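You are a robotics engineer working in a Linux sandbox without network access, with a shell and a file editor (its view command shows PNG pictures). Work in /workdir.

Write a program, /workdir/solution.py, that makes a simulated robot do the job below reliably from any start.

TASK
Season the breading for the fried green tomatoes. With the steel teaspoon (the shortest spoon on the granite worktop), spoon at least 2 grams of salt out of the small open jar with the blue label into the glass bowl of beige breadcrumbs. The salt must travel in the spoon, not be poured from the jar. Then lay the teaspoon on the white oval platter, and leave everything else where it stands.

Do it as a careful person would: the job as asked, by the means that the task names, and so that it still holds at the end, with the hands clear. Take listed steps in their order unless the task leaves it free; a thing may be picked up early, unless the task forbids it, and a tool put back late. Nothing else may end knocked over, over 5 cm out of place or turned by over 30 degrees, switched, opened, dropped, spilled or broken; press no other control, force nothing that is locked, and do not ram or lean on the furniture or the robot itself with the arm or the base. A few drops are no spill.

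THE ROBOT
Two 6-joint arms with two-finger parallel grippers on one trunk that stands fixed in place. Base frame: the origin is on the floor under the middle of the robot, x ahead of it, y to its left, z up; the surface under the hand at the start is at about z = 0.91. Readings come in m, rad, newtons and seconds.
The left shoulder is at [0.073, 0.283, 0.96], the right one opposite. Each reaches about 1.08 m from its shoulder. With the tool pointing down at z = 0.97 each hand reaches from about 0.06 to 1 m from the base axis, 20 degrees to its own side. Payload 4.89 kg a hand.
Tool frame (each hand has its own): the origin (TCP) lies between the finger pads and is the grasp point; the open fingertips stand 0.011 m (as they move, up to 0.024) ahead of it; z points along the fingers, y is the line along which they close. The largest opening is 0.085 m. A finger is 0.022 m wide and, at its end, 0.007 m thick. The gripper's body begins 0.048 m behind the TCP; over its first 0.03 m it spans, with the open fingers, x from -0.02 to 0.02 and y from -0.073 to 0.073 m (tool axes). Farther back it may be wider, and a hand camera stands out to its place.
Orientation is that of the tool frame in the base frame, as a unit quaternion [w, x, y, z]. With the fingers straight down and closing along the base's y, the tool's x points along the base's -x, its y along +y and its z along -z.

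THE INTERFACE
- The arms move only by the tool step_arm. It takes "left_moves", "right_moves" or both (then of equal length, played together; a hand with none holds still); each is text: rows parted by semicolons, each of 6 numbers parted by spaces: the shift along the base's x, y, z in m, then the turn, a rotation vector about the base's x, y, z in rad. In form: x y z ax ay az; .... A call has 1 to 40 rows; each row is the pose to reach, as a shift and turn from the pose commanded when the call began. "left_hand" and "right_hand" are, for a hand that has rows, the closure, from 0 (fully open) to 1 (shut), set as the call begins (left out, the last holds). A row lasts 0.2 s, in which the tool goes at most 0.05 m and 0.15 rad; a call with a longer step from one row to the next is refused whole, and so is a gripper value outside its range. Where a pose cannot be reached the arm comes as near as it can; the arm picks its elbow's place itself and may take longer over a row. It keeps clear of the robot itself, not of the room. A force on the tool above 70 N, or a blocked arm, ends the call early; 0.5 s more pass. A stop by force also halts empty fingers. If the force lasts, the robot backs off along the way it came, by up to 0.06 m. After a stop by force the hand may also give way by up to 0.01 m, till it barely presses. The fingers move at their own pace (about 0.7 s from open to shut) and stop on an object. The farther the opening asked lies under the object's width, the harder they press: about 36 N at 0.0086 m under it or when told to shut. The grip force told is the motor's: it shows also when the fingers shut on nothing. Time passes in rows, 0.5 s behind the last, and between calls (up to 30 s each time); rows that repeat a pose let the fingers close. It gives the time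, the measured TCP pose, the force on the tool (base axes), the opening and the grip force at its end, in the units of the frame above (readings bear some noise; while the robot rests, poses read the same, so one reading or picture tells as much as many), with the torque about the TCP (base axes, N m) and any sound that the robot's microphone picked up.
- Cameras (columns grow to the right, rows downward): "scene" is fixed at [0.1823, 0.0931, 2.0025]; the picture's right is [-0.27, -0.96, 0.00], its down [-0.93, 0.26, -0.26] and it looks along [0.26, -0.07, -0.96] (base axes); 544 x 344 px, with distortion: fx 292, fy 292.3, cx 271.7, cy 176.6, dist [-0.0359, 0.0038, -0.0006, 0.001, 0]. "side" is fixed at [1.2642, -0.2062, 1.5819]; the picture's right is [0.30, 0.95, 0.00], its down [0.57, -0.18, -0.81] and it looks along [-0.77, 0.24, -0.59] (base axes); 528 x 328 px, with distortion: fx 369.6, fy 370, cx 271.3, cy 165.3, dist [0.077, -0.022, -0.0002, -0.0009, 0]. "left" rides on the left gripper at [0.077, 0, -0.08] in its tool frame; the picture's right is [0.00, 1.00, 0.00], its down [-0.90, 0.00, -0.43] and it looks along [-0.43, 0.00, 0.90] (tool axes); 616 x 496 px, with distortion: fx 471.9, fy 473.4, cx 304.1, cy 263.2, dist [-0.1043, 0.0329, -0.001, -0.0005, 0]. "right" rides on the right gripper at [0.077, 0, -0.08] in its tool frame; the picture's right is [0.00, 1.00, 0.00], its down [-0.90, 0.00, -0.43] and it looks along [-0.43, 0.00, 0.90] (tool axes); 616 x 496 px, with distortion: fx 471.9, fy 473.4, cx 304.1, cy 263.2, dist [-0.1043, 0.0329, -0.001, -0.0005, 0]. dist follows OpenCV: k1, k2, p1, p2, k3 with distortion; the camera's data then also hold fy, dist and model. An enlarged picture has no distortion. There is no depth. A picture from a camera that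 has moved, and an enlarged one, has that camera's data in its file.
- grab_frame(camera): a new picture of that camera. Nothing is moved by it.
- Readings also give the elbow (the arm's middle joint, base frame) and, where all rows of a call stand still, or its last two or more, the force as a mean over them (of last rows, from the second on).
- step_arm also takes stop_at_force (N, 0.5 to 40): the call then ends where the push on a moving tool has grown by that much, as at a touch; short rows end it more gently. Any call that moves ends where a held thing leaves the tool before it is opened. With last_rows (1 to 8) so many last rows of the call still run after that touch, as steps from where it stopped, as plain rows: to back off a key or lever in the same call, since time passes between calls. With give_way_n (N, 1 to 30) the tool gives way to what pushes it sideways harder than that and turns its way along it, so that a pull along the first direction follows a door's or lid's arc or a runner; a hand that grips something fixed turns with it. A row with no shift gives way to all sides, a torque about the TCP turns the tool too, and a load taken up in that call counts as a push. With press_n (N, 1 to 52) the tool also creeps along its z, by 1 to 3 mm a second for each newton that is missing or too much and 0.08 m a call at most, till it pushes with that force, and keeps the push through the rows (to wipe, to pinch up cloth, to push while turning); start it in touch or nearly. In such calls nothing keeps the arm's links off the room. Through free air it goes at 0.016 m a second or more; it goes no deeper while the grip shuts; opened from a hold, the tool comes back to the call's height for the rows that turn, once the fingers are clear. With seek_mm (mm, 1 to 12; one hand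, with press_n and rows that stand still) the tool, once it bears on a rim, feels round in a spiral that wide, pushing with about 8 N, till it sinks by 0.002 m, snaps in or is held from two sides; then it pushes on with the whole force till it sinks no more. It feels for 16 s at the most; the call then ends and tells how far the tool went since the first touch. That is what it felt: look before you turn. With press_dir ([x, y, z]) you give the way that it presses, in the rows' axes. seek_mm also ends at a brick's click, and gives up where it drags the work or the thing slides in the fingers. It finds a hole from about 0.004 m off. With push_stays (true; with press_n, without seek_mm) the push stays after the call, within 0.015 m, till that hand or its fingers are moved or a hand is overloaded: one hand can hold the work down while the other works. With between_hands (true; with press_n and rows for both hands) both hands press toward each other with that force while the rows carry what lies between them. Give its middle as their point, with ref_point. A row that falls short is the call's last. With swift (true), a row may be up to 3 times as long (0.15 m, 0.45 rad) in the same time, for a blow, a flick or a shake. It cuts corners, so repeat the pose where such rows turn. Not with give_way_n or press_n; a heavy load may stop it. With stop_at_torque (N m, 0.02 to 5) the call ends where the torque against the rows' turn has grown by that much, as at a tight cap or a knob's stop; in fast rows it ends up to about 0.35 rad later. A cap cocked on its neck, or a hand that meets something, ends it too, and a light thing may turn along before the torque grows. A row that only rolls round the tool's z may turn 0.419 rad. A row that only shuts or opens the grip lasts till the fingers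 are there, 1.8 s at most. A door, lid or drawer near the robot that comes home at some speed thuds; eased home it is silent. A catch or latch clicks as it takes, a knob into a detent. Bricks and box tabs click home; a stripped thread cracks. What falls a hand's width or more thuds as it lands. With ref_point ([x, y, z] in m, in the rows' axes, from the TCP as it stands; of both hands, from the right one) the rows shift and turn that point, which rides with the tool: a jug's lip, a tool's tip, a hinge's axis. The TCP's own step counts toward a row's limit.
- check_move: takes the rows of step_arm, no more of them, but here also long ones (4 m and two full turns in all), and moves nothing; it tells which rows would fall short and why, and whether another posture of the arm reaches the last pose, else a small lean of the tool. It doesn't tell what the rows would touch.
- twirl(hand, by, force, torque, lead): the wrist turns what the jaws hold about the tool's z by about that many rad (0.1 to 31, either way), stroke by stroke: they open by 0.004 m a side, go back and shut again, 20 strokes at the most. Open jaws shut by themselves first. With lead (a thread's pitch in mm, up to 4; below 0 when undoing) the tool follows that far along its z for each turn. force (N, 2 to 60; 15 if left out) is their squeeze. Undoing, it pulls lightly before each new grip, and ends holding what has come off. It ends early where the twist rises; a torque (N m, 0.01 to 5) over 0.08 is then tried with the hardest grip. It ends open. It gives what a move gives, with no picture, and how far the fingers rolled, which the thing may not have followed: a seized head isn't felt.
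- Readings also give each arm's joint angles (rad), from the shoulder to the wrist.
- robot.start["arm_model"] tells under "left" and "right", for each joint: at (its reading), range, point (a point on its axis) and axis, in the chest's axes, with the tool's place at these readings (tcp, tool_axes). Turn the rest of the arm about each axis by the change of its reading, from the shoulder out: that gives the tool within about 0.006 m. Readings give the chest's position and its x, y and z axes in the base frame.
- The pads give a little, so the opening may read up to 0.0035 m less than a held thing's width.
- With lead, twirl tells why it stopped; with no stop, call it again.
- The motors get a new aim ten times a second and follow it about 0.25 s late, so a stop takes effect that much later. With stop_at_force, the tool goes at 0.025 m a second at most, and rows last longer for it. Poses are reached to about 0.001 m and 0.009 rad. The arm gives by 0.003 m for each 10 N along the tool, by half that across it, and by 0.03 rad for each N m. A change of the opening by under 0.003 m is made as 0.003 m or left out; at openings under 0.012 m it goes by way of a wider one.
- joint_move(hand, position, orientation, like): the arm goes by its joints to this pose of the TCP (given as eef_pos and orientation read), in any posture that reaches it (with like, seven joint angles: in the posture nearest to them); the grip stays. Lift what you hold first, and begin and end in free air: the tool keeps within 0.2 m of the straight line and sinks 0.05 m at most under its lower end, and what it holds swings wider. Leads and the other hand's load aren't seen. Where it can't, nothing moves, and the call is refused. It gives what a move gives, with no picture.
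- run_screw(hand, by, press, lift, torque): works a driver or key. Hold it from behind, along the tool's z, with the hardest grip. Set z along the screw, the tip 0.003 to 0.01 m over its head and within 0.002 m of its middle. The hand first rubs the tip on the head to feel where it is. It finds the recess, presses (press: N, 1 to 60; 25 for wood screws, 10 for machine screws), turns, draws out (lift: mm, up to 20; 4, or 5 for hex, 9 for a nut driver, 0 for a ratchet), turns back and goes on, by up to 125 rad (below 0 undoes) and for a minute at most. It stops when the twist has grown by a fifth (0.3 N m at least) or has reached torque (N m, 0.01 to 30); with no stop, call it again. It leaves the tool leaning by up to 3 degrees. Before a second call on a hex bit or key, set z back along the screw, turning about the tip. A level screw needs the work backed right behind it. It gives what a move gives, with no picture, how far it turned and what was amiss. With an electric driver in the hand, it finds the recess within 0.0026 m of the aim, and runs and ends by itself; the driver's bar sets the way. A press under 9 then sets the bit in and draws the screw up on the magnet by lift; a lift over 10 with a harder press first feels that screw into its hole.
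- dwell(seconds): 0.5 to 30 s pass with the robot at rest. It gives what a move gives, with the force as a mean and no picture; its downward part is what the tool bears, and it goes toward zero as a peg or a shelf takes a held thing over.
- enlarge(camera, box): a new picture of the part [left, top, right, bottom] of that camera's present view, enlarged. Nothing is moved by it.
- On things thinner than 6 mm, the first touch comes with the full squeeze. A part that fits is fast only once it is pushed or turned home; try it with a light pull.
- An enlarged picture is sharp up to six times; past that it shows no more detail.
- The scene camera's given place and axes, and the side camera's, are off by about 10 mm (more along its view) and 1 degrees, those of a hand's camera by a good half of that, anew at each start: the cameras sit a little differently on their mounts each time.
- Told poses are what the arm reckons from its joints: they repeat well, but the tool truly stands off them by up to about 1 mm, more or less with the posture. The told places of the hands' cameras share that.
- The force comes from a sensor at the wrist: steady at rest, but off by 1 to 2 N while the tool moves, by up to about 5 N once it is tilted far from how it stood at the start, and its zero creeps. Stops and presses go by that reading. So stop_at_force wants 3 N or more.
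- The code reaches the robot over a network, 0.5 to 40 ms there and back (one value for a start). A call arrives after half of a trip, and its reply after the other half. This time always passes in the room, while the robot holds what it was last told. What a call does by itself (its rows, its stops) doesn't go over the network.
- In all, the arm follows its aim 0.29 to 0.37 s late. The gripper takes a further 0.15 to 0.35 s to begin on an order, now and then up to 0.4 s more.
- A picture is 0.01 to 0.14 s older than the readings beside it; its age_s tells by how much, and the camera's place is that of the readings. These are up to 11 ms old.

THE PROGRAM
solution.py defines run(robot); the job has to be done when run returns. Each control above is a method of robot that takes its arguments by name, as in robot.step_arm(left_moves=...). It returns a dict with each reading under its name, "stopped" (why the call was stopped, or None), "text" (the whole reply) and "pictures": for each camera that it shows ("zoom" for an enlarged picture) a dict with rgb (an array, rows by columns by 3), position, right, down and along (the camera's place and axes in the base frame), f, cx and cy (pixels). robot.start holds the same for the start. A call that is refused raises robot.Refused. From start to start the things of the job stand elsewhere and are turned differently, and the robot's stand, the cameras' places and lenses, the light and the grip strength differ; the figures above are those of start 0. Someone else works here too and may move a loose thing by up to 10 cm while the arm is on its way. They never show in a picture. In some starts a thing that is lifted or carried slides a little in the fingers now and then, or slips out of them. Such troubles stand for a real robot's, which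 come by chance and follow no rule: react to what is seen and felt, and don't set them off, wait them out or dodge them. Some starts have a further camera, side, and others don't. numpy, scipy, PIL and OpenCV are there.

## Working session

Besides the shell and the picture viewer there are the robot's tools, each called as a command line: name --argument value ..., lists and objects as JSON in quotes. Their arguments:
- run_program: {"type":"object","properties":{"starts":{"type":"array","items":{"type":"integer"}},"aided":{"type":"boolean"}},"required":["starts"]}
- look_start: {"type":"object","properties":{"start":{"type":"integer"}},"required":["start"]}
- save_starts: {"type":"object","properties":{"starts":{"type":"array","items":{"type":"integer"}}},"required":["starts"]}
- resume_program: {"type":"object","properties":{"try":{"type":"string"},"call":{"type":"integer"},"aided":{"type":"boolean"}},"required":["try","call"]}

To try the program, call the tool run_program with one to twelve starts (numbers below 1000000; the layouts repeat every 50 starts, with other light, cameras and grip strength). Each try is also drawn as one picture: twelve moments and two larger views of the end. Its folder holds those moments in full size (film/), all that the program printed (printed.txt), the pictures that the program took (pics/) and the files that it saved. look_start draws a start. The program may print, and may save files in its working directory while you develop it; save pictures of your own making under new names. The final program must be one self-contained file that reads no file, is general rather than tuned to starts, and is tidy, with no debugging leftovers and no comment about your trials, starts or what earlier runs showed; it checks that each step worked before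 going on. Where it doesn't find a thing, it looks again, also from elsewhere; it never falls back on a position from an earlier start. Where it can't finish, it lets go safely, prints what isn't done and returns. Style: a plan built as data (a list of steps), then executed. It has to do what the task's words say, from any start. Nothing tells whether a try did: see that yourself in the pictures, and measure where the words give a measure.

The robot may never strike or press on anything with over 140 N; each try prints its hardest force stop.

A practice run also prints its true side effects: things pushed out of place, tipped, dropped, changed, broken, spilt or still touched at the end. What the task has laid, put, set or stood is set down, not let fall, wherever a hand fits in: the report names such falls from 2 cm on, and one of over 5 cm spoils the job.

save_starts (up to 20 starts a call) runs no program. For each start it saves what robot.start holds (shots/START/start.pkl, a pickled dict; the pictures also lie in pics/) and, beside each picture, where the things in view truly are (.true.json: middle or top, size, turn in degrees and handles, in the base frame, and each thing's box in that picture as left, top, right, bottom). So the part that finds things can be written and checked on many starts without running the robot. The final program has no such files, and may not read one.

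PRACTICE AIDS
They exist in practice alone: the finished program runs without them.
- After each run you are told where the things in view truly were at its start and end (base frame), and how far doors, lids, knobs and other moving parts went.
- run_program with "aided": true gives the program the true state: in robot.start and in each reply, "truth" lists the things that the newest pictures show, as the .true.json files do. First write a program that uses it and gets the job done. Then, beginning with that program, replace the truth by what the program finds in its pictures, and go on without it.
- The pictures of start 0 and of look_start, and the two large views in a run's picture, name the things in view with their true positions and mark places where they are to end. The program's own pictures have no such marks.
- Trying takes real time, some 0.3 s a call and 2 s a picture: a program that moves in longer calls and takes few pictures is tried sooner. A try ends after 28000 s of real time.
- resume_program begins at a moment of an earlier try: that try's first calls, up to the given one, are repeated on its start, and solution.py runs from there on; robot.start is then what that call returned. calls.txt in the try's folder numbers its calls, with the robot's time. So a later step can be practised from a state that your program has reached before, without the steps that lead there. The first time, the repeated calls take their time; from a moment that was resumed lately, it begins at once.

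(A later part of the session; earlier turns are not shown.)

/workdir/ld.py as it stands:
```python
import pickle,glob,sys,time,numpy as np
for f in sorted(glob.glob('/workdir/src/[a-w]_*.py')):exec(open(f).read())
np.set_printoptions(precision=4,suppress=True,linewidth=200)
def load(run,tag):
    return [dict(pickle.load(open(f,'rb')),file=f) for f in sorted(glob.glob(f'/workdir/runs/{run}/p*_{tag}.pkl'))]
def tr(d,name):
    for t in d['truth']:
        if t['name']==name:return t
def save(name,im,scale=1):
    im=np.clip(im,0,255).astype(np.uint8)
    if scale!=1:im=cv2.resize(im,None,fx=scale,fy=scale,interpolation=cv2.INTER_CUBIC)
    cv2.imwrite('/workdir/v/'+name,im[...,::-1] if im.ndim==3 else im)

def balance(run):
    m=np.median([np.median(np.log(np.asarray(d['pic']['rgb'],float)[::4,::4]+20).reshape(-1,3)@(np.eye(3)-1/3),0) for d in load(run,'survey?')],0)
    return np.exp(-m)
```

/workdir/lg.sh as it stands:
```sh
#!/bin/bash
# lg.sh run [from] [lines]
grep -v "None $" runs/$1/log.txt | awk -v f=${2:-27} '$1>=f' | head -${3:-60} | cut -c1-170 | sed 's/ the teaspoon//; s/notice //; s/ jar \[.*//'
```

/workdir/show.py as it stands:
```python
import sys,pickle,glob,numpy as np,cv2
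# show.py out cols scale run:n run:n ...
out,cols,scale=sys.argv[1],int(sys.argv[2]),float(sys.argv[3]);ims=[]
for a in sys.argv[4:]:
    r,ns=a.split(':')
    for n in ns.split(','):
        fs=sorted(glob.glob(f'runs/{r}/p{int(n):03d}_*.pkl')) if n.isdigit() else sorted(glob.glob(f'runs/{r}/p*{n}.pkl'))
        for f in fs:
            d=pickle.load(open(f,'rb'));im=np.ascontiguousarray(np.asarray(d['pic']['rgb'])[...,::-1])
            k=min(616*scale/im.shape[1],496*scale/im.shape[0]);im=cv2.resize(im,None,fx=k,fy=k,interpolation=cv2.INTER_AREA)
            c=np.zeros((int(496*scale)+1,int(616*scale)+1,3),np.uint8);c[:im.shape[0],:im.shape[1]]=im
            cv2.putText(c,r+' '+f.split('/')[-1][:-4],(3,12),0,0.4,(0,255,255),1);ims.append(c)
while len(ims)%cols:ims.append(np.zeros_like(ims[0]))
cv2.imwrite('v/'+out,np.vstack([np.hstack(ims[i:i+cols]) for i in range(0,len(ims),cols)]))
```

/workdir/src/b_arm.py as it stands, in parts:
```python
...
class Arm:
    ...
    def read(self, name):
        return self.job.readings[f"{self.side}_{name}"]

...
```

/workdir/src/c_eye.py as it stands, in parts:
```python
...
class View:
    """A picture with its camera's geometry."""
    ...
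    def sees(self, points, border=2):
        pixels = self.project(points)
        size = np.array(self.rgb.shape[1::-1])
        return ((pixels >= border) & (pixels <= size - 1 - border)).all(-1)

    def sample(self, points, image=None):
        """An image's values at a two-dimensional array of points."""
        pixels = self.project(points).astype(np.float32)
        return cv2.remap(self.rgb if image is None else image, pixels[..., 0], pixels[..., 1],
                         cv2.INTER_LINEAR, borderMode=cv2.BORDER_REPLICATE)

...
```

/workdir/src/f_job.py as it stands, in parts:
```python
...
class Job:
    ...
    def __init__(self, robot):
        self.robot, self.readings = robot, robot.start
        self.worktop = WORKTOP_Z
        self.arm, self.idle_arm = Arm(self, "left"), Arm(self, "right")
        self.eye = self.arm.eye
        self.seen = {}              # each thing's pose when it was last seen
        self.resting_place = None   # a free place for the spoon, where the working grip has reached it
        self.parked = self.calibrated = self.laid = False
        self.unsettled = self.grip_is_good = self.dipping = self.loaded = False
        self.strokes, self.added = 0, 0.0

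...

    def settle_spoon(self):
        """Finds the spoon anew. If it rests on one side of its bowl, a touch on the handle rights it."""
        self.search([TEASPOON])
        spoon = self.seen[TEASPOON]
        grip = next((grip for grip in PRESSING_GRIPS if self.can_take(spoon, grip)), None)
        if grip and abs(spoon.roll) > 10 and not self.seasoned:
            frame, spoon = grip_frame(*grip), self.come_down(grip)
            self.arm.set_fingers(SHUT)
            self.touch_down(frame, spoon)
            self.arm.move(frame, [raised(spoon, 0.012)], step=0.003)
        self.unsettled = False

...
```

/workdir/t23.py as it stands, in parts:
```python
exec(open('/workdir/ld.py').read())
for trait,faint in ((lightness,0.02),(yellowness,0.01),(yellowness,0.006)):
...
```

run_program --starts '[0,1,8,11,14,24,26,27]' --aided true

```text
start 0: the program ran to its end; ended at 1177 s after 869 calls; force stops 0; side effects: none; picture: runs/026_start0/film.png
truly, at the start (base frame, m): teaspoon middle [0.299, -0.152, 0.917], turned -45.0 degrees; salt jar middle [0.372, 0.016, 0.942], turned 170.0 degrees; crumb bowl middle [0.821, 0.134, 0.956], turned -90.0 degrees; serving platter middle [0.32, 0.25, 0.924], turned -90.0 degrees; green tomato slice middle [0.544, 0.353, 0.92], turned -121.0 degrees; green tomato slice middle [0.554, 0.274, 0.92], turned -168.0 degrees; green tomato slice middle [0.543, 0.194, 0.92], turned 145.0 degrees; baking tray middle [0.591, 0.224, 0.922], turned -92.0 degrees; paper towel middle [0.591, 0.223, 0.914], its own corners [[0.484, 0.402, 0.915], [0.474, 0.05, 0.914], [0.698, 0.044, 0.914], [0.708, 0.396, 0.914]], 100% lying open; green tomato slice middle [0.653, 0.343, 0.92], turned 51.0 degrees; salt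 jar cap middle [0.57, -0.2, 0.918], turned -90.0 degrees; green tomato slice middle [0.663, 0.257, 0.92], turned 4.0 degrees; green tomato slice middle [0.55, 0.109, 0.92], turned 98.0 degrees; green tomato slice middle [0.666, 0.185, 0.921], turned -43.0 degrees; dredging fork middle [0.505, 0.6, 0.921], turned -86.0 degrees; green tomato slice middle [0.656, 0.109, 0.92], turned -90.0 degrees
truly, at the end (base frame, m): teaspoon middle [0.32, 0.249, 0.923], turned 90.0 degrees; salt jar middle [0.37, 0.014, 0.942], turned 173.0 degrees; crumb bowl middle [0.821, 0.134, 0.956], turned -90.0 degrees; serving platter middle [0.32, 0.25, 0.924], turned -90.0 degrees; green tomato slice middle [0.543, 0.194, 0.92], turned 145.0 degrees; green tomato slice middle [0.554, 0.274, 0.92], turned -168.0 degrees; green tomato slice middle [0.55, 0.109, 0.92], turned 98.0 degrees; green tomato slice middle [0.544, 0.353, 0.92], turned -121.0 degrees; baking tray middle [0.591, 0.224, 0.922], turned -92.0 degrees; paper towel middle [0.591, 0.223, 0.914], its own corners [[0.484, 0.402, 0.915], [0.474, 0.05, 0.914], [0.698, 0.044, 0.914], [0.708, 0.396, 0.914]], 100% lying open
STOP 85  [ 0.28 -0.14  1.01]
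While trying to take the teaspoon: the teaspoon slipped out of the fingers.
STOP 118  [ 0.27 -0.14  1.01]
While trying to take the teaspoon: the teaspoon slipped out of the fingers.
STOP 207  [ 0.28 -0.13  1.  ]
While trying to take the teaspoon: the teaspoon slipped out of the fingers.
STOP 228  [ 0.27 -0.13  1.02]
While trying to take the teaspoon: the teaspoon slipped out of the fingers.
STOP 305  [ 0.28 -0.13  1.02]
While trying to take the teaspoon: the teaspoon slipped out of the fingers.
STOP 338  [ 0.27 -0.13  1.01]
While trying to take the teaspoon: the teaspoon slipped out of the fingers.
STOP 371  [ 0.27 -0.13  1.03]
While trying to take the teaspoon: the teaspoon slipped out of the fingers.
STOP 404  [ 0.25 -0.12  1.01]
While trying to take the teaspoon: the teaspoon slipped out of the fingers.
STOP 457  [ 0.28 -0.14  1.01]
While trying to take the teaspoon: the teaspoon slipped out of the fingers.
STOP 601  [ 0.28 -0.14  1.02]
While trying to take the teaspoon: the teaspoon slipped out of the fingers.
While trying to fill the teaspoon with salt: the teaspoon has shifted in the fingers.
At least 3.6 g of salt went into the breadcrumbs.
The teaspoon lies on the platter.
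take put settle take settle take settle take fill(1.1) empty put settle take settle take settle take fill(1.2) empty put settle take settle take settle take settle take settle take put settle take settle take fill(1.0) empty put settle take fill(0.1) empty put settle take settle take fill(0.7) empty put settle take fill(0.0) put settle take fill(0.0) empty put settle take fill(0.1) empty put settle take fill(1.5) empty lay

start 1: the program ran to its end; ended at 508 s after 321 calls; force stops 0; side effects: none; picture: runs/026_start1/film.png
truly, at the start (base frame, m): teaspoon middle [0.364, -0.13, 0.917], turned -114.0 degrees; salt jar middle [0.527, -0.102, 0.942], turned 91.0 degrees; crumb bowl middle [0.821, 0.084, 0.956], turned -90.0 degrees; serving platter middle [0.32, 0.2, 0.924], turned -90.0 degrees; salt jar cap middle [0.57, -0.25, 0.918], turned -90.0 degrees; green tomato slice middle [0.554, 0.224, 0.92], turned -168.0 degrees; green tomato slice middle [0.543, 0.144, 0.92], turned 145.0 degrees; baking tray middle [0.591, 0.174, 0.922], turned -92.0 degrees; green tomato slice middle [0.544, 0.303, 0.92], turned -121.0 degrees; paper towel middle [0.591, 0.173, 0.914], its own corners [[0.484, 0.352, 0.915], [0.474, 0.0, 0.914], [0.698, -0.006, 0.914], [0.708, 0.346, 0.914]], 100% lying open; green tomato slice middle [0.663, 0.207, 0.92], turned 4.0 degrees; green tomato slice middle [0.55, 0.059, 0.92], turned 98.0 degrees; green tomato slice middle [0.653, 0.293, 0.92], turned 51.0 degrees; green tomato slice middle [0.666, 0.135, 0.921], turned -43.0 degrees; green tomato slice middle [0.656, 0.059, 0.92], turned -90.0 degrees; glass lid middle [0.82, -0.287, 1.093], turned -109.0 degrees
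truly, at the end (base frame, m): teaspoon middle [0.319, 0.199, 0.923], turned 89.0 degrees; salt jar middle [0.526, -0.103, 0.942], turned 92.0 degrees; crumb bowl middle [0.821, 0.084, 0.956], turned -90.0 degrees; serving platter middle [0.32, 0.2, 0.924], turned -90.0 degrees; green tomato slice middle [0.543, 0.144, 0.92], turned 145.0 degrees; green tomato slice middle [0.554, 0.224, 0.92], turned -168.0 degrees; green tomato slice middle [0.55, 0.059, 0.92], turned 98.0 degrees; green tomato slice middle [0.544, 0.303, 0.92], turned -121.0 degrees; baking tray middle [0.591, 0.174, 0.922], turned -92.0 degrees; paper towel middle [0.591, 0.173, 0.914], its own corners [[0.484, 0.352, 0.915], [0.474, 0.0, 0.914], [0.698, -0.006, 0.914], [0.708, 0.346, 0.914]], 100% lying open
While trying to fill the teaspoon with salt: the teaspoon has shifted in the fingers.
At least 3.1 g of salt went into the breadcrumbs.
The teaspoon lies on the platter.
take fill(1.2) empty put settle take fill(0.5) empty put settle take fill(0.0) put settle take fill(1.4) empty put settle take fill(0.2) empty put settle take fill(1.0) empty lay

start 8: the program ran to its end; ended at 344 s after 253 calls; force stops 0; side effects: none; picture: runs/026_start8/film.png
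truly, at the start (base frame, m): teaspoon middle [0.385, -0.065, 0.917], turned -1.0 degrees; salt jar middle [0.433, 0.013, 0.942], turned -160.0 degrees; crumb bowl middle [0.821, 0.184, 0.956], turned -90.0 degrees; serving platter middle [0.32, 0.3, 0.924], turned -90.0 degrees; green tomato slice middle [0.543, 0.244, 0.92], turned 145.0 degrees; green tomato slice middle [0.554, 0.324, 0.92], turned -168.0 degrees; baking tray middle [0.591, 0.274, 0.922], turned -92.0 degrees; paper towel middle [0.591, 0.273, 0.914], its own corners [[0.484, 0.452, 0.915], [0.474, 0.1, 0.914], [0.698, 0.094, 0.914], [0.708, 0.446, 0.914]], 100% lying open; green tomato slice middle [0.544, 0.403, 0.92], turned -121.0 degrees; green tomato slice middle [0.55, 0.159, 0.92], turned 98.0 degrees; green tomato slice middle [0.663, 0.307, 0.92], turned 4.0 degrees; green tomato slice middle [0.666, 0.235, 0.921], turned -43.0 degrees; green tomato slice middle [0.653, 0.393, 0.92], turned 51.0 degrees; green tomato slice middle [0.656, 0.16, 0.92], turned -90.0 degrees; salt jar cap middle [0.57, -0.15, 0.918], turned -90.0 degrees; buttermilk bowl middle [0.822, 0.379, 0.949], turned -90.0 degrees
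truly, at the end (base frame, m): teaspoon middle [0.32, 0.291, 0.923], turned 89.0 degrees; salt jar middle [0.433, 0.012, 0.942], turned -159.0 degrees; crumb bowl middle [0.821, 0.184, 0.956], turned -90.0 degrees; serving platter middle [0.32, 0.3, 0.924], turned -90.0 degrees; green tomato slice middle [0.543, 0.244, 0.92], turned 145.0 degrees; green tomato slice middle [0.554, 0.324, 0.92], turned -168.0 degrees; green tomato slice middle [0.55, 0.159, 0.92], turned 98.0 degrees; green tomato slice middle [0.544, 0.403, 0.92], turned -121.0 degrees; baking tray middle [0.591, 0.274, 0.922], turned -92.0 degrees; paper towel middle [0.591, 0.273, 0.914], its own corners [[0.484, 0.452, 0.915], [0.474, 0.1, 0.914], [0.698, 0.094, 0.914], [0.708, 0.446, 0.914]], 100% lying open
truly, parts that move: second utensil unit drawer slides from 0 (shut) to 495 (open) mm: 0 at the start, 0 to 0 on the way, 0 at the end
STOP 43  [ 0.36 -0.06  1.01]
While trying to take the teaspoon: the teaspoon slipped out of the fingers.
While trying to take the teaspoon: the teaspoon is not to be seen where it was.
At least 3.0 g of salt went into the breadcrumbs.
The teaspoon lies on the platter.
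take settle take settle take fill(1.7) empty put settle take fill(0.5) empty put settle take fill(0.5) empty lay

start 11: the program ran to its end; ended at 362 s after 321 calls; force stops 0; side effects: teaspoon was dropped, not set down; teaspoon was let fall 26 cm into its place; picture: runs/026_start11/film.png
truly, at the start (base frame, m): teaspoon middle [0.307, -0.093, 0.917], turned -86.0 degrees; salt jar middle [0.382, 0.009, 0.942], turned 15.0 degrees; crumb bowl middle [0.821, 0.134, 0.956], turned -90.0 degrees; serving platter middle [0.32, 0.25, 0.924], turned -90.0 degrees; green tomato slice middle [0.554, 0.274, 0.92], turned -168.0 degrees; salt jar cap middle [0.57, -0.2, 0.918], turned -90.0 degrees; green tomato slice middle [0.544, 0.353, 0.92], turned -121.0 degrees; green tomato slice middle [0.543, 0.194, 0.92], turned 145.0 degrees; baking tray middle [0.591, 0.224, 0.922], turned -92.0 degrees; paper towel middle [0.591, 0.223, 0.914], its own corners [[0.484, 0.402, 0.915], [0.474, 0.05, 0.914], [0.698, 0.044, 0.914], [0.708, 0.396, 0.914]], 100% lying open; green tomato slice middle [0.663, 0.257, 0.92], turned 4.0 degrees; green tomato slice middle [0.653, 0.343, 0.92], turned 51.0 degrees; green tomato slice middle [0.666, 0.185, 0.921], turned -43.0 degrees; green tomato slice middle [0.55, 0.109, 0.92], turned 98.0 degrees; green tomato slice middle [0.656, 0.11, 0.92], turned -90.0 degrees; glass lid middle [0.82, -0.237, 1.093], turned -109.0 degrees
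truly, at the end (base frame, m): teaspoon middle [0.32, 0.249, 0.923], turned 90.0 degrees; salt jar middle [0.382, 0.009, 0.942], turned 15.0 degrees; crumb bowl middle [0.821, 0.134, 0.956], turned -90.0 degrees; serving platter middle [0.32, 0.25, 0.924], turned -90.0 degrees; green tomato slice middle [0.543, 0.194, 0.92], turned 145.0 degrees; green tomato slice middle [0.554, 0.274, 0.92], turned -168.0 degrees; green tomato slice middle [0.55, 0.109, 0.92], turned 98.0 degrees; green tomato slice middle [0.544, 0.353, 0.92], turned -121.0 degrees; baking tray middle [0.591, 0.224, 0.922], turned -92.0 degrees; paper towel middle [0.591, 0.223, 0.914], its own corners [[0.484, 0.402, 0.915], [0.474, 0.05, 0.914], [0.698, 0.044, 0.914], [0.708, 0.396, 0.914]], 100% lying open
n has shifted in the fingers.
While trying to put the teaspoon down for a new grip: the left arm finds no free way.
While trying to put the teaspoon down for a new grip: the left arm finds no free way.
While trying to put the teaspoon down for a new grip: the left arm finds no free way.
While trying to put the teaspoon down for a new grip: the left arm finds no free way.
While trying to put the teaspoon down for a new grip: the left arm finds no free way.
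While trying to put the teaspoon down for a new grip: the left arm finds no free way.
While trying to put the teaspoon down for a new grip: the left arm finds no free way.
While trying to put the teaspoon down for a new grip: the left arm finds no free way.
While trying to put the teaspoon down for a new grip: the left arm finds no free way.
While trying to put the teaspoon down for a new grip: the left arm finds no free way.
While trying to fill the teaspoon with salt: the teaspoon has shifted in the fingers.
While trying to fill the teaspoon with salt: the jar is out of reach.
While trying to fill the teaspoon with salt: the jar is out of reach.
While trying to fill the teaspoon with salt: the jar is out of reach.
While trying to fill the teaspoon with salt: the jar is out of reach.
While trying to fill the teaspoon with salt: the jar is out of reach.
While trying to fill the teaspoon with salt: the jar is out of reach.
While trying to fill the teaspoon with salt: the jar is out of reach.
While trying to fill the teaspoon with salt: the jar is out of reach.
While trying to fill the teaspoon with salt: the jar is out of reach.
While trying to fill the teaspoon with salt: the jar is out of reach.
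While trying to fill the teaspoon with salt: the jar is out of reach.
While trying to lay the teaspoon on the platter: the platter does not stay where it is seen.
While trying to lay the teaspoon on the platter: the platter does not stay where it is seen.
STOP 214  [0.32 0.25 1.18]
While trying to lay the teaspoon on the platter: the teaspoon slipped out of the fingers.
STOP 249  [0.33 0.19 1.02]
While trying to take the teaspoon: the teaspoon slipped out of the fingers.
At least 0.8 g of salt went into the breadcrumbs.
Not done: that is less than 2 g.
The teaspoon lies on the platter.
take fill(1.1) empty fill(0.3) put put put put put put put put put put fill(0.2) fill(0.2) fill(0.2) fill(0.2) fill(0.2) fill(0.2) fill(0.2) fill(0.2) fill(0.2) fill(0.2) fill(0.2) fill(0.2) lay lay lay settle take settle take lay

start 14: the program ran to its end; ended at 517 s after 357 calls; force stops 0; side effects: none; picture: runs/026_start14/film.png
truly, at the start (base frame, m): teaspoon middle [0.269, -0.208, 0.917], turned -39.0 degrees; salt jar middle [0.484, -0.103, 0.942], turned -154.0 degrees; crumb bowl middle [0.821, 0.084, 0.956], turned -90.0 degrees; serving platter middle [0.299, 0.275, 0.924], turned 90.0 degrees; salt jar cap middle [0.57, -0.25, 0.918], turned -90.0 degrees; green tomato slice middle [0.554, 0.224, 0.92], turned -168.0 degrees; green tomato slice middle [0.544, 0.303, 0.92], turned -121.0 degrees; green tomato slice middle [0.543, 0.144, 0.92], turned 145.0 degrees; baking tray middle [0.591, 0.174, 0.922], turned -92.0 degrees; paper towel middle [0.591, 0.173, 0.914], its own corners [[0.484, 0.352, 0.915], [0.474, 0.0, 0.914], [0.698, -0.006, 0.914], [0.708, 0.346, 0.914]], 100% lying open; green tomato slice middle [0.653, 0.293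, 0.92], turned 51.0 degrees; green tomato slice middle [0.663, 0.207, 0.92], turned 4.0 degrees; glass lid middle [0.82, -0.287, 1.093], turned -109.0 degrees; green tomato slice middle [0.55, 0.059, 0.92], turned 98.0 degrees; green tomato slice middle [0.666, 0.135, 0.921], turned -43.0 degrees; electric skillet middle [0.818, -0.281, 0.992], turned -90.0 degrees
truly, at the end (base frame, m): teaspoon middle [0.299, 0.274, 0.923], turned 90.0 degrees; salt jar middle [0.484, -0.104, 0.942], turned -153.0 degrees; crumb bowl middle [0.821, 0.084, 0.956], turned -90.0 degrees; serving platter middle [0.299, 0.275, 0.924], turned 90.0 degrees; green tomato slice middle [0.544, 0.303, 0.92], turned -121.0 degrees; green tomato slice middle [0.554, 0.224, 0.92], turned -168.0 degrees; green tomato slice middle [0.543, 0.144, 0.92], turned 145.0 degrees; baking tray middle [0.591, 0.174, 0.922], turned -92.0 degrees; paper towel middle [0.591, 0.173, 0.914], its own corners [[0.484, 0.352, 0.915], [0.474, 0.0, 0.914], [0.698, -0.006, 0.914], [0.708, 0.346, 0.914]], 100% lying open; green tomato slice middle [0.55, 0.059, 0.92], turned 98.0 degrees
STOP 146  [ 0.37 -0.1   1.05]
While trying to fill the teaspoon with salt: the teaspoon slipped out of the fingers.
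STOP 238  [ 0.25 -0.19  1.04]
While trying to take the teaspoon: the teaspoon slipped out of the fingers.
At least 2.6 g of salt went into the breadcrumbs.
The teaspoon lies on the platter.
take fill(0.7) empty put settle take fill(0.4) empty put settle take fill(0.0) settle take fill(1.3) empty put settle take settle take fill(0.3) empty put settle take fill(0.3) empty lay

start 24: the program ran to its end; ended at 238 s after 168 calls; force stops 0; side effects: none; picture: runs/026_start24/film.png
truly, at the start (base frame, m): teaspoon middle [0.288, -0.289, 0.917], turned 31.0 degrees; salt jar middle [0.442, -0.094, 0.942], turned -168.0 degrees; crumb bowl middle [0.821, 0.084, 0.956], turned -90.0 degrees; serving platter middle [0.291, 0.228, 0.924], turned -96.0 degrees; green tomato slice middle [0.554, 0.224, 0.92], turned -168.0 degrees; green tomato slice middle [0.544, 0.303, 0.92], turned -121.0 degrees; salt jar cap middle [0.57, -0.25, 0.918], turned -90.0 degrees; green tomato slice middle [0.543, 0.144, 0.92], turned 145.0 degrees; baking tray middle [0.591, 0.174, 0.922], turned -92.0 degrees; paper towel middle [0.591, 0.173, 0.914], its own corners [[0.484, 0.352, 0.915], [0.474, 0.0, 0.914], [0.698, -0.006, 0.914], [0.708, 0.346, 0.914]], 100% lying open; green tomato slice middle [0.653, 0.293, 0.92], turned 51.0 degrees; green tomato slice middle [0.663, 0.207, 0.92], turned 4.0 degrees; green tomato slice middle [0.55, 0.059, 0.92], turned 98.0 degrees; green tomato slice middle [0.666, 0.135, 0.921], turned -43.0 degrees; glass lid middle [0.82, -0.287, 1.093], turned -109.0 degrees; green tomato slice middle [0.656, 0.059, 0.92], turned -90.0 degrees
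truly, at the end (base frame, m): teaspoon middle [0.291, 0.227, 0.923], turned 84.0 degrees; salt jar middle [0.442, -0.095, 0.942], turned -168.0 degrees; crumb bowl middle [0.821, 0.084, 0.956], turned -90.0 degrees; serving platter middle [0.291, 0.228, 0.924], turned -96.0 degrees; green tomato slice middle [0.543, 0.144, 0.92], turned 145.0 degrees; green tomato slice middle [0.554, 0.224, 0.92], turned -168.0 degrees; green tomato slice middle [0.544, 0.303, 0.92], turned -121.0 degrees; green tomato slice middle [0.55, 0.059, 0.92], turned 98.0 degrees; baking tray middle [0.591, 0.174, 0.922], turned -92.0 degrees; paper towel middle [0.591, 0.173, 0.914], its own corners [[0.484, 0.352, 0.915], [0.474, 0.0, 0.914], [0.698, -0.006, 0.914], [0.708, 0.346, 0.914]], 100% lying open
STOP 44  [ 0.27 -0.3   1.02]
While trying to take the teaspoon: the teaspoon slipped out of the fingers.
At least 3.7 g of salt went into the breadcrumbs.
The teaspoon lies on the platter.
take settle take fill(1.0) empty put settle take fill(1.4) empty lay

start 26: the program ran to its end; ended at 166 s after 101 calls; force stops 0; side effects: none; picture: runs/026_start26/film.png
truly, at the start (base frame, m): teaspoon middle [0.299, -0.156, 0.917], turned -94.0 degrees; salt jar middle [0.404, 0.009, 0.942], turned -16.0 degrees; crumb bowl middle [0.821, 0.184, 0.956], turned -90.0 degrees; serving platter middle [0.283, 0.352, 0.924], turned -91.0 degrees; salt jar cap middle [0.57, -0.15, 0.918], turned -90.0 degrees; green tomato slice middle [0.543, 0.244, 0.92], turned 145.0 degrees; green tomato slice middle [0.554, 0.324, 0.92], turned -168.0 degrees; green tomato slice middle [0.544, 0.403, 0.92], turned -121.0 degrees; baking tray middle [0.591, 0.274, 0.922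], turned -92.0 degrees; green tomato slice middle [0.55, 0.159, 0.92], turned 98.0 degrees; paper towel middle [0.591, 0.273, 0.914], its own corners [[0.484, 0.452, 0.915], [0.474, 0.1, 0.914], [0.698, 0.094, 0.914], [0.708, 0.446, 0.914]], 100% lying open; glass lid middle [0.82, -0.187, 1.093], turned -109.0 degrees; electric skillet middle [0.818, -0.181, 0.992], turned -90.0 degrees; green tomato slice middle [0.663, 0.307, 0.92], turned 4.0 degrees; green tomato slice middle [0.653, 0.393, 0.92], turned 51.0 degrees; green tomato slice middle [0.666, 0.235, 0.921], turned -43.0 degrees
truly, at the end (base frame, m): teaspoon middle [0.283, 0.35, 0.923], turned 89.0 degrees; salt jar middle [0.404, 0.01, 0.942], turned -17.0 degrees; crumb bowl middle [0.821, 0.184, 0.956], turned -90.0 degrees; serving platter middle [0.283, 0.352, 0.924], turned -91.0 degrees; green tomato slice middle [0.543, 0.244, 0.92], turned 145.0 degrees; green tomato slice middle [0.554, 0.324, 0.92], turned -168.0 degrees; green tomato slice middle [0.544, 0.403, 0.92], turned -121.0 degrees; green tomato slice middle [0.55, 0.159, 0.92], turned 98.0 degrees; baking tray middle [0.591, 0.274, 0.922], turned -92.0 degrees; paper towel middle [0.591, 0.273, 0.914], its own corners [[0.484, 0.452, 0.915], [0.474, 0.1, 0.914], [0.698, 0.094, 0.914], [0.708, 0.446, 0.914]], 100% lying open
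At least 3.7 g of salt went into the breadcrumbs.
The teaspoon lies on the platter.
take fill(2.4) empty fill(2.4) empty lay

start 27: the program ran to its end; ended at 237 s after 151 calls; force stops 0; side effects: none; picture: runs/026_start27/film.png
truly, at the start (base frame, m): teaspoon middle [0.308, -0.078, 0.917], turned -91.0 degrees; salt jar middle [0.432, 0.058, 0.942], turned 156.0 degrees; crumb bowl middle [0.871, 0.184, 0.956], turned -90.0 degrees; serving platter middle [0.37, 0.3, 0.924], turned -90.0 degrees; green tomato slice middle [0.594, 0.403, 0.92], turned -121.0 degrees; salt jar cap middle [0.62, -0.15, 0.918], turned -90.0 degrees; green tomato slice middle [0.604, 0.324, 0.92], turned -168.0 degrees; green tomato slice middle [0.593, 0.244, 0.92], turned 145.0 degrees; green tomato slice middle [0.703, 0.392, 0.92], turned 51.0 degrees; baking tray middle [0.641, 0.274, 0.922], turned -92.0 degrees; paper towel middle [0.641, 0.273, 0.914], its own corners [[0.534, 0.452, 0.915], [0.524, 0.1, 0.914], [0.748, 0.094, 0.914], [0.758, 0.446, 0.914]], 100% lying open; dredging fork middle [0.555, 0.65, 0.921], turned -86.0 degrees; green tomato slice middle [0.713, 0.307, 0.92], turned 4.0 degrees; green tomato slice middle [0.6, 0.159, 0.92], turned 98.0 degrees; flour bowl middle [0.76, 0.6, 0.963], turned -90.0 degrees; green tomato slice middle [0.716, 0.235, 0.921], turned -43.0 degrees
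truly, at the end (base frame, m): teaspoon middle [0.37, 0.296, 0.923], turned 90.0 degrees; salt jar middle [0.433, 0.059, 0.942], turned 155.0 degrees; crumb bowl middle [0.871, 0.184, 0.956], turned -90.0 degrees; serving platter middle [0.37, 0.3, 0.924], turned -90.0 degrees; green tomato slice middle [0.593, 0.244, 0.92], turned 145.0 degrees; green tomato slice middle [0.604, 0.324, 0.92], turned -168.0 degrees; green tomato slice middle [0.6, 0.159, 0.92], turned 98.0 degrees; green tomato slice middle [0.594, 0.403, 0.92], turned -121.0 degrees; baking tray middle [0.641, 0.274, 0.922], turned -92.0 degrees; paper towel middle [0.641, 0.273, 0.914], its own corners [[0.534, 0.452, 0.915], [0.524, 0.1, 0.914], [0.748, 0.094, 0.914], [0.758, 0.446, 0.914]], 100% lying open
While trying to take the teaspoon: the teaspoon is not to be seen where it was.
While trying to fill the teaspoon with salt: the teaspoon has shifted in the fingers.
At least 3.9 g of salt went into the breadcrumbs.
The teaspoon lies on the platter.
take settle take fill(2.4) empty fill(0.3) put settle take fill(2.4) empty lay
```

```bash
cd /workdir && ./lg.sh 026_start11 27 200 | awk '!/put down for a new grip|finds no free way|jar is out of reach/' | cut -c1-150 | head -48; echo; grep -c . runs/026_start11/w.txt; sed -n 1,40p runs/026_start11/w.txt | cut -c1-60 | awk '{printf "%s %s %s %s | ",$1,$2,substr($3,1,5),$4} END{print ""}'
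```

```text
29 == take t=45
32 teaspoon ([0.312, -0.163, 0.92], 273) [1.5, -0.2, -1.4, 'tilt', 0, -10]
35 teaspoon ([0.312, -0.164, 0.92], 273) [1.5, -0.7, -1.2, 'tilt', 0, -10]
45 held [ 0.7 -0.7 -1.6] score 0.82 g 0.00 w 0.0072 21.7 err [-0.7 -0.3 -1.6] tilt 2 vs 1.4
45 == fill with salt t=69
49 salt jar ([0.383, 0.009, 0.91], 0) [0.7, 0.5]
50 held [ 0.1  0.3 -7.3] score 0.84 g 0.00 w 0.0072 21.6 err [-1.4  1.  -2. ] tilt 6 vs 3.8
57 held [ -4.3   0.2 -10.3] score 0.74 g 1.13 w 0.0068 21.8 err [-1.7  0.8 -0.9] tilt 7 vs -6.0
57 == empty over the breadcrumbs t=92
60 bowl of breadcrumbs ([0.823, 0.136, 0.91], 0) [1.9, 1.8]
61 held [ -4.5   0.2 -11.9] score 0.70 g 0.76 w 0.0068 21.2 err [-1.9 -0.1 -1.7] tilt 10 vs -7.1
66 held [ -4.3   0.3 -10.5] score 0.82 g 0.00 w 0.0068 22.1 err [-2.1 -0.3 -1.7] tilt 10 vs -8.7
66 == fill with salt t=108
69 salt jar ([0.382, 0.01, 0.91], 0) [0.1, 0.5]
70 held [ -9.8   0.  -17.1] score 0.74 g 0.29 w 0.0068 22.1 err [-0.9  0.1 -0.7] tilt 4 vs 4.4
70 !! Trouble('the teaspoon has shifted in the fingers')
128 == fill with salt t=168
133 salt jar ([0.382, 0.01, 0.91], 0) [0.1, 0.7]
134 held [-43.8   0.  -32.5] score 0.57 g 0.20 w 0.0053 19.2 err [ 0.1  0.5 -3.4] tilt 19 vs 19.9
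134 !! Trouble('the teaspoon has shifted in the fingers')
134 == fill with salt t=175
134 == fill with salt t=175
134 == fill with salt t=175
134 == fill with salt t=175
134 == fill with salt t=175
134 == fill with salt t=175
134 == fill with salt t=175
134 == fill with salt t=175
134 == fill with salt t=175
134 == fill with salt t=175
134 == fill with salt t=175
134 == lay on the platter t=175
140 platter ([0.321, 0.25, 0.91], 90) [1.1, -0.3]
146 platter ([0.321, 0.249, 0.91], 90) [1.0, -0.6]
152 platter ([0.321, 0.25, 0.91], 90) [0.7, -0.4]
158 platter ([0.321, 0.25, 0.91], 90) [0.6, -0.2]
164 platter ([0.321, 0.249, 0.91], 90) [0.8, -0.5]
164 !! Trouble('the platter does not stay where it is seen')
164 == lay on the platter t=202
170 platter ([0.321, 0.25, 0.91], 90) [1.1, -0.4]
176 platter ([0.321, 0.249, 0.91], 90) [1.3, -0.5]
182 platter ([0.321, 0.249, 0.91], 90) [0.9, -0.6]
188 platter ([0.321, 0.25, 0.91], 90) [0.8, -0.3]
194 platter ([0.321, 0.249, 0.91], 90) [1.2, -0.6]
194 !! Trouble('the platter does not stay where it is seen')
194 == lay on the platter t=228
200 platter ([0.321, 0.249, 0.91], 90) [0.6, -0.5]
206 platter ([0.321, 0.25, 0.91], 90) [1.1, -0.4]

77
44 t=69.2 take_ 0.0072 | 47 t=73.9 fill_ 0.0072 | 48 t=78.2 fill_ 0.0072 | 52 t=82.8 fill_ 0.0072 | 54 t=90.1 fill_ 0.0068 | 56 t=91.9 fill_ 0.0068 | 59 t=97.4 empty 0.0068 | 63 t=103.4 empty 0.0068 | 65 t=108.0 empty 0.0068 | 68 t=112.5 fill_ 0.0068 | 72 t=118.6 put_s 0.0065 | 74 t=120.8 put_s 0.0065 | 76 t=122.5 put_s 0.0061 | 78 t=123.8 put_s 0.0061 | 80 t=126.0 put_s 0.0061 | 82 t=127.8 put_s 0.0061 | 84 t=129.0 put_s 0.0061 | 86 t=131.2 put_s 0.0061 | 88 t=133.0 put_s 0.0061 | 90 t=134.2 put_s 0.0061 | 92 t=136.5 put_s 0.0057 | 94 t=138.2 put_s 0.0057 | 96 t=139.5 put_s 0.0057 | 98 t=141.7 put_s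 0.0057 | 100 t=143.5 put_s 0.0057 | 102 t=144.7 put_s 0.0057 | 104 t=146.9 put_s 0.0057 | 106 t=148.6 put_s 0.0057 | 108 t=149.9 put_s 0.0057 | 110 t=152.1 put_s 0.0057 | 112 t=153.8 put_s 0.0057 | 114 t=155.1 put_s 0.0057 | 116 t=157.3 put_s 0.0057 | 118 t=159.1 put_s 0.0057 | 120 t=160.3 put_s 0.0057 | 122 t=162.6 put_s 0.0053 | 124 t=164.3 put_s 0.0053 | 126 t=165.6 put_s 0.0053 | 128 t=167.8 put_s 0.0053 | 130 t=169.5 fill_ 0.0053 | 
```

```bash
cd /workdir && for s in 0 1 8 14 24; do echo "== $s"; grep -E " held |== fill" runs/026_start$s/log.txt | sed 's/score.* g / g/; s/ w .*//; s/held //; s/== fill the teaspoon with salt/FILL/' | tr -s ' ' | tr '\n' ' ' | sed 's/[0-9]* FILL/\nFILL/g'; echo; done
```

```text
== 0
45 [ 0.4 3.4 -1.3] g0.00 152 [ 0.4 0.4 -2.1] g0.00 
FILL t=199 156 [-1.9 0.3 -6.7] g0.00 163 [-7. 0.1 -9.9] g1.10 167 [-7.2 0.2 -9.7] g0.85 172 [-10.9 0.2 -12.6] g0.00 250 [ 0.5 0.1 -1.6] g0.00 
FILL t=329 254 [ 0.2 0.2 -1.1] g0.35 261 [-8.3 0.1 -5.4] g1.15 265 [-8.1 0.2 -5.8] g0.28 270 [-10.6 0.2 -7.6] g0.00 426 [ 0.5 -2.9 -2.5] g0.00 491 [ 0.9 0.4 -1.8] g0.00 
FILL t=635 495 [ 0.8 0.2 -1.6] g0.00 502 [ 0.6 -0. -0.6] g0.97 506 [ 0.4 0.3 -2.7] g1.13 511 [-7.4 0.2 -8.1] g0.00 546 [ 0.4 0.2 -1.4] g0.00 
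FILL t=714 550 [ 0.4 0.2 -1.6] g0.00 557 [-2.3 0.2 -2.7] g0.14 561 [-11.3 0.2 -8.8] g0.09 566 [-11.2 0.2 -9.3] g0.00 623 [ 0.8 0.1 -0.8] g0.00 
FILL t=818 627 [-1.6 0.3 -4.3] g0.35 634 [-10.8 0.2 -7.9] g0.70 638 [-10.6 0.2 -8.5] g0.00 643 [-13.5 0.2 -8.5] g0.00 678 [ 0.6 0.7 -1.2] g0.00 
FILL t=900 682 [-6.2 0.3 -8. ] g0.00 723 [ 1. 0.3 -1.2] g0.00 
FILL t=956 727 [ 0.8 0.2 -0.9] g0.00 734 [-3.8 0.3 -4.1] g0.00 738 [-7.7 0.2 -6.7] g0.00 743 [-10.8 0.2 -8.5] g0.00 779 [ 0.7 0.8 -1.2] g0.00 
FILL t=1037 783 [-4.7 0.3 -6.1] g0.00 790 [-6.9 0.2 -7.7] g0.11 794 [-7. 0.3 -7.4] g0.00 799 [-10.6 0.2 -9.3] g0.00 834 [ 0.7 0.5 -1.3] g0.00 
FILL t=1119 838 [ 0.5 0.4 -1. ] g0.30 845 [ 0.3 0.3 -0.3] g1.50 849 [-18.5 0.2 -15.4] g1.28 854 [-18.5 0.2 -15.9] g0.00 858 [-21.4 0.2 -16.6] g0.03 
== 1
46 [ 1.1 -1.5 -3.6] g0.00 
FILL t=70 51 [ -2.5 -0.5 -10.4] g0.00 58 [ -4.9 -0.5 -12.5] g1.22 62 [ -5.1 -0.4 -12.6] g1.07 67 [ -8.4 -0.4 -12.4] g0.00 97 [ 0.6 0.1 -3.7] g0.00 
FILL t=151 102 [ 0.8 -0.2 -4.2] g0.00 109 [ -6.1 -0.4 -10.2] g0.46 113 [ -6.3 -0.5 -10.1] g0.00 118 [-15.5 -0.5 -14.5] g0.00 148 [ 1.4 -1. -3.2] g0.00 
FILL t=233 153 [ -6.4 -0.4 -13.1] g0.00 183 [ 1. -0.3 -3.1] g0.00 
FILL t=285 188 [ 0.6 -0.3 -5.2] g0.00 195 [ -7.4 -0.5 -10.1] g1.36 199 [-12. -0.4 -14.7] g1.44 204 [-18.1 -0.4 -15.3] g0.00 234 [ 1.4 -0.2 -3.2] g0.00 
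FILL t=367 239 [ 1.5 -0.3 -3.3] g0.00 246 [-2.8 -0.5 -9. ] g0.15 250 [ -8.2 -0.5 -14. ] g0.01 255 [-17.1 -0.5 -19.5] g0.00 285 [ 0.5 -0.3 -3.5] g0.00 
FILL t=449 290 [-0.8 -0.4 -6.5] g0.00 297 [-0.9 -0.4 -5.9] g1.01 301 [-0.9 -0.4 -5.9] g0.60 306 [-0.8 -0.4 -6.3] g0.00 310 [-1. -0.5 -6.3] g0.13 
== 8
96 [ 0.2 0.2 -1.2] g0.00 
FILL t=131 100 [-0.1 0.2 -2.4] g0.00 107 [-3.7 -0. -8.2] g1.72 111 [-15.3 0.1 -19. ] g2.18 116 [-15.3 0.1 -19.5] g0.00 148 [ 0.4 0.2 -0.4] g0.00 
FILL t=204 152 [ 0.3 -0.1 -0.3] g0.22 159 [-8.2 0.1 -6.5] g0.54 163 [-19. 0.2 -14.2] g0.18 168 [-20.9 0.2 -14.6] g0.00 200 [ 0.5 0.1 -1.4] g0.00 
FILL t=281 204 [ 0.3 -0. -1.4] g0.00 211 [-3.2 0.1 -5.8] g0.50 215 [-16.4 0.1 -17.7] g0.68 220 [-16.4 0.1 -18.1] g0.00 242 [-25.3 0. -21.7] g0.00 
== 14
46 [-0.1 -0.5 -1.1] g0.00 
FILL t=73 50 [-4.5 0.2 -6.4] g0.00 57 [-8.6 0.2 -8.3] g0.68 61 [-8.9 0.2 -8.2] g0.49 66 [-12.6 0.2 -8.9] g0.00 95 [-0. -0.5 -1.4] g0.00 
FILL t=145 99 [-0.4 0.1 -2.3] g0.00 106 [-4.2 0.2 -5. ] g0.41 110 [-8.3 0.2 -7.6] g0.53 115 [-8.2 0.2 -7.7] g0.00 144 [-0.1 -0.3 -1.7] g0.00 
FILL t=218 190 [ 0.3 -0. -1.6] g0.00 
FILL t=282 194 [ 0.5 -0.1 -1.7] g0.00 201 [-1.8 0.3 -4.9] g1.27 205 [-4.8 0.3 -7.9] g1.42 210 [-7.6 0.2 -7.8] g0.00 261 [ 0.1 -0.2 -1.3] g0.00 
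FILL t=380 265 [-3.5 0.3 -5.7] g0.00 272 [-10.7 0.2 -9.1] g0.35 276 [-14.3 0.2 -11. ] g0.07 281 [-14.4 0.2 -10.9] g0.00 310 [ 0.1 -0.5 -1.4] g0.00 
FILL t=454 314 [-0.2 0.2 -2.6] g0.00 321 [-3.4 0.2 -5. ] g0.33 325 [-17.9 0.2 -13.6] g0.11 330 [-20.8 0.2 -14. ] g0.00 346 [-20.9 0.2 -14.1] g0.00 
== 24
78 [ 0.5 0.4 -2.6] g0.00 
FILL t=109 82 [ 0.4 0.4 -2.5] g0.00 89 [-2.6 0.4 -9.1] g1.00 93 [-6.2 0.4 -9.3] g1.95 98 [-15.1 0.3 -11.2] g0.00 127 [ 0.4 -0.5 -2.4] g0.00 
FILL t=180 131 [ 0.3 -0.5 -1.8] g0.21 138 [-1.2 0.4 -4.2] g1.38 142 [-8.3 0.4 -9.6] g1.78 147 [-18.1 0.3 -14.5] g0.00 157 [-18.3 0.2 -14.9] g0.00 
```

```bash
cd /workdir && cat > t32.py <<'E'
exec(open('/workdir/ld.py').read())
ims=[]
for run in sys.argv[1:]:
  row=[]
  for d in load(run,'settle_spoon')+load(run,'calibrate')[:1]:
    v=View(d['pic'],d['mount'],d['balance']);c=np.array(tr(d,'salt jar')['centre']);c[2]=0.935
    if not v.sees(c,40):continue
    cell=0.0005;st=np.arange(-0.045,0.045,cell);x,y=np.meshgrid(c[0]-st,c[1]-st,indexing='ij')
    im=v.sample(np.stack([x,y,np.full_like(x,c[2])],-1)).copy();n=d['file'].split('/')[-1][1:4]
    cv2.putText(im,run[-2:]+':'+n,(2,12),0,0.45,(255,255,0),1);row.append((n,im))
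  row=[r[1] for r in sorted(row,key=lambda r:r[0])];ims+=row[::max(1,len(row)//8)][:8]
  while len(ims)%8:ims.append(ims[0]*0)
save('a.png',np.vstack([np.hstack(ims[i:i+8]) for i in range(0,len(ims),8)]))
E
python3 t32.py 026_start0 026_start1 026_start8; python3 show.py b.png 4 0.6 026_start0:155,253,494,549,626,726,782,837
```

```text
(no output)
```

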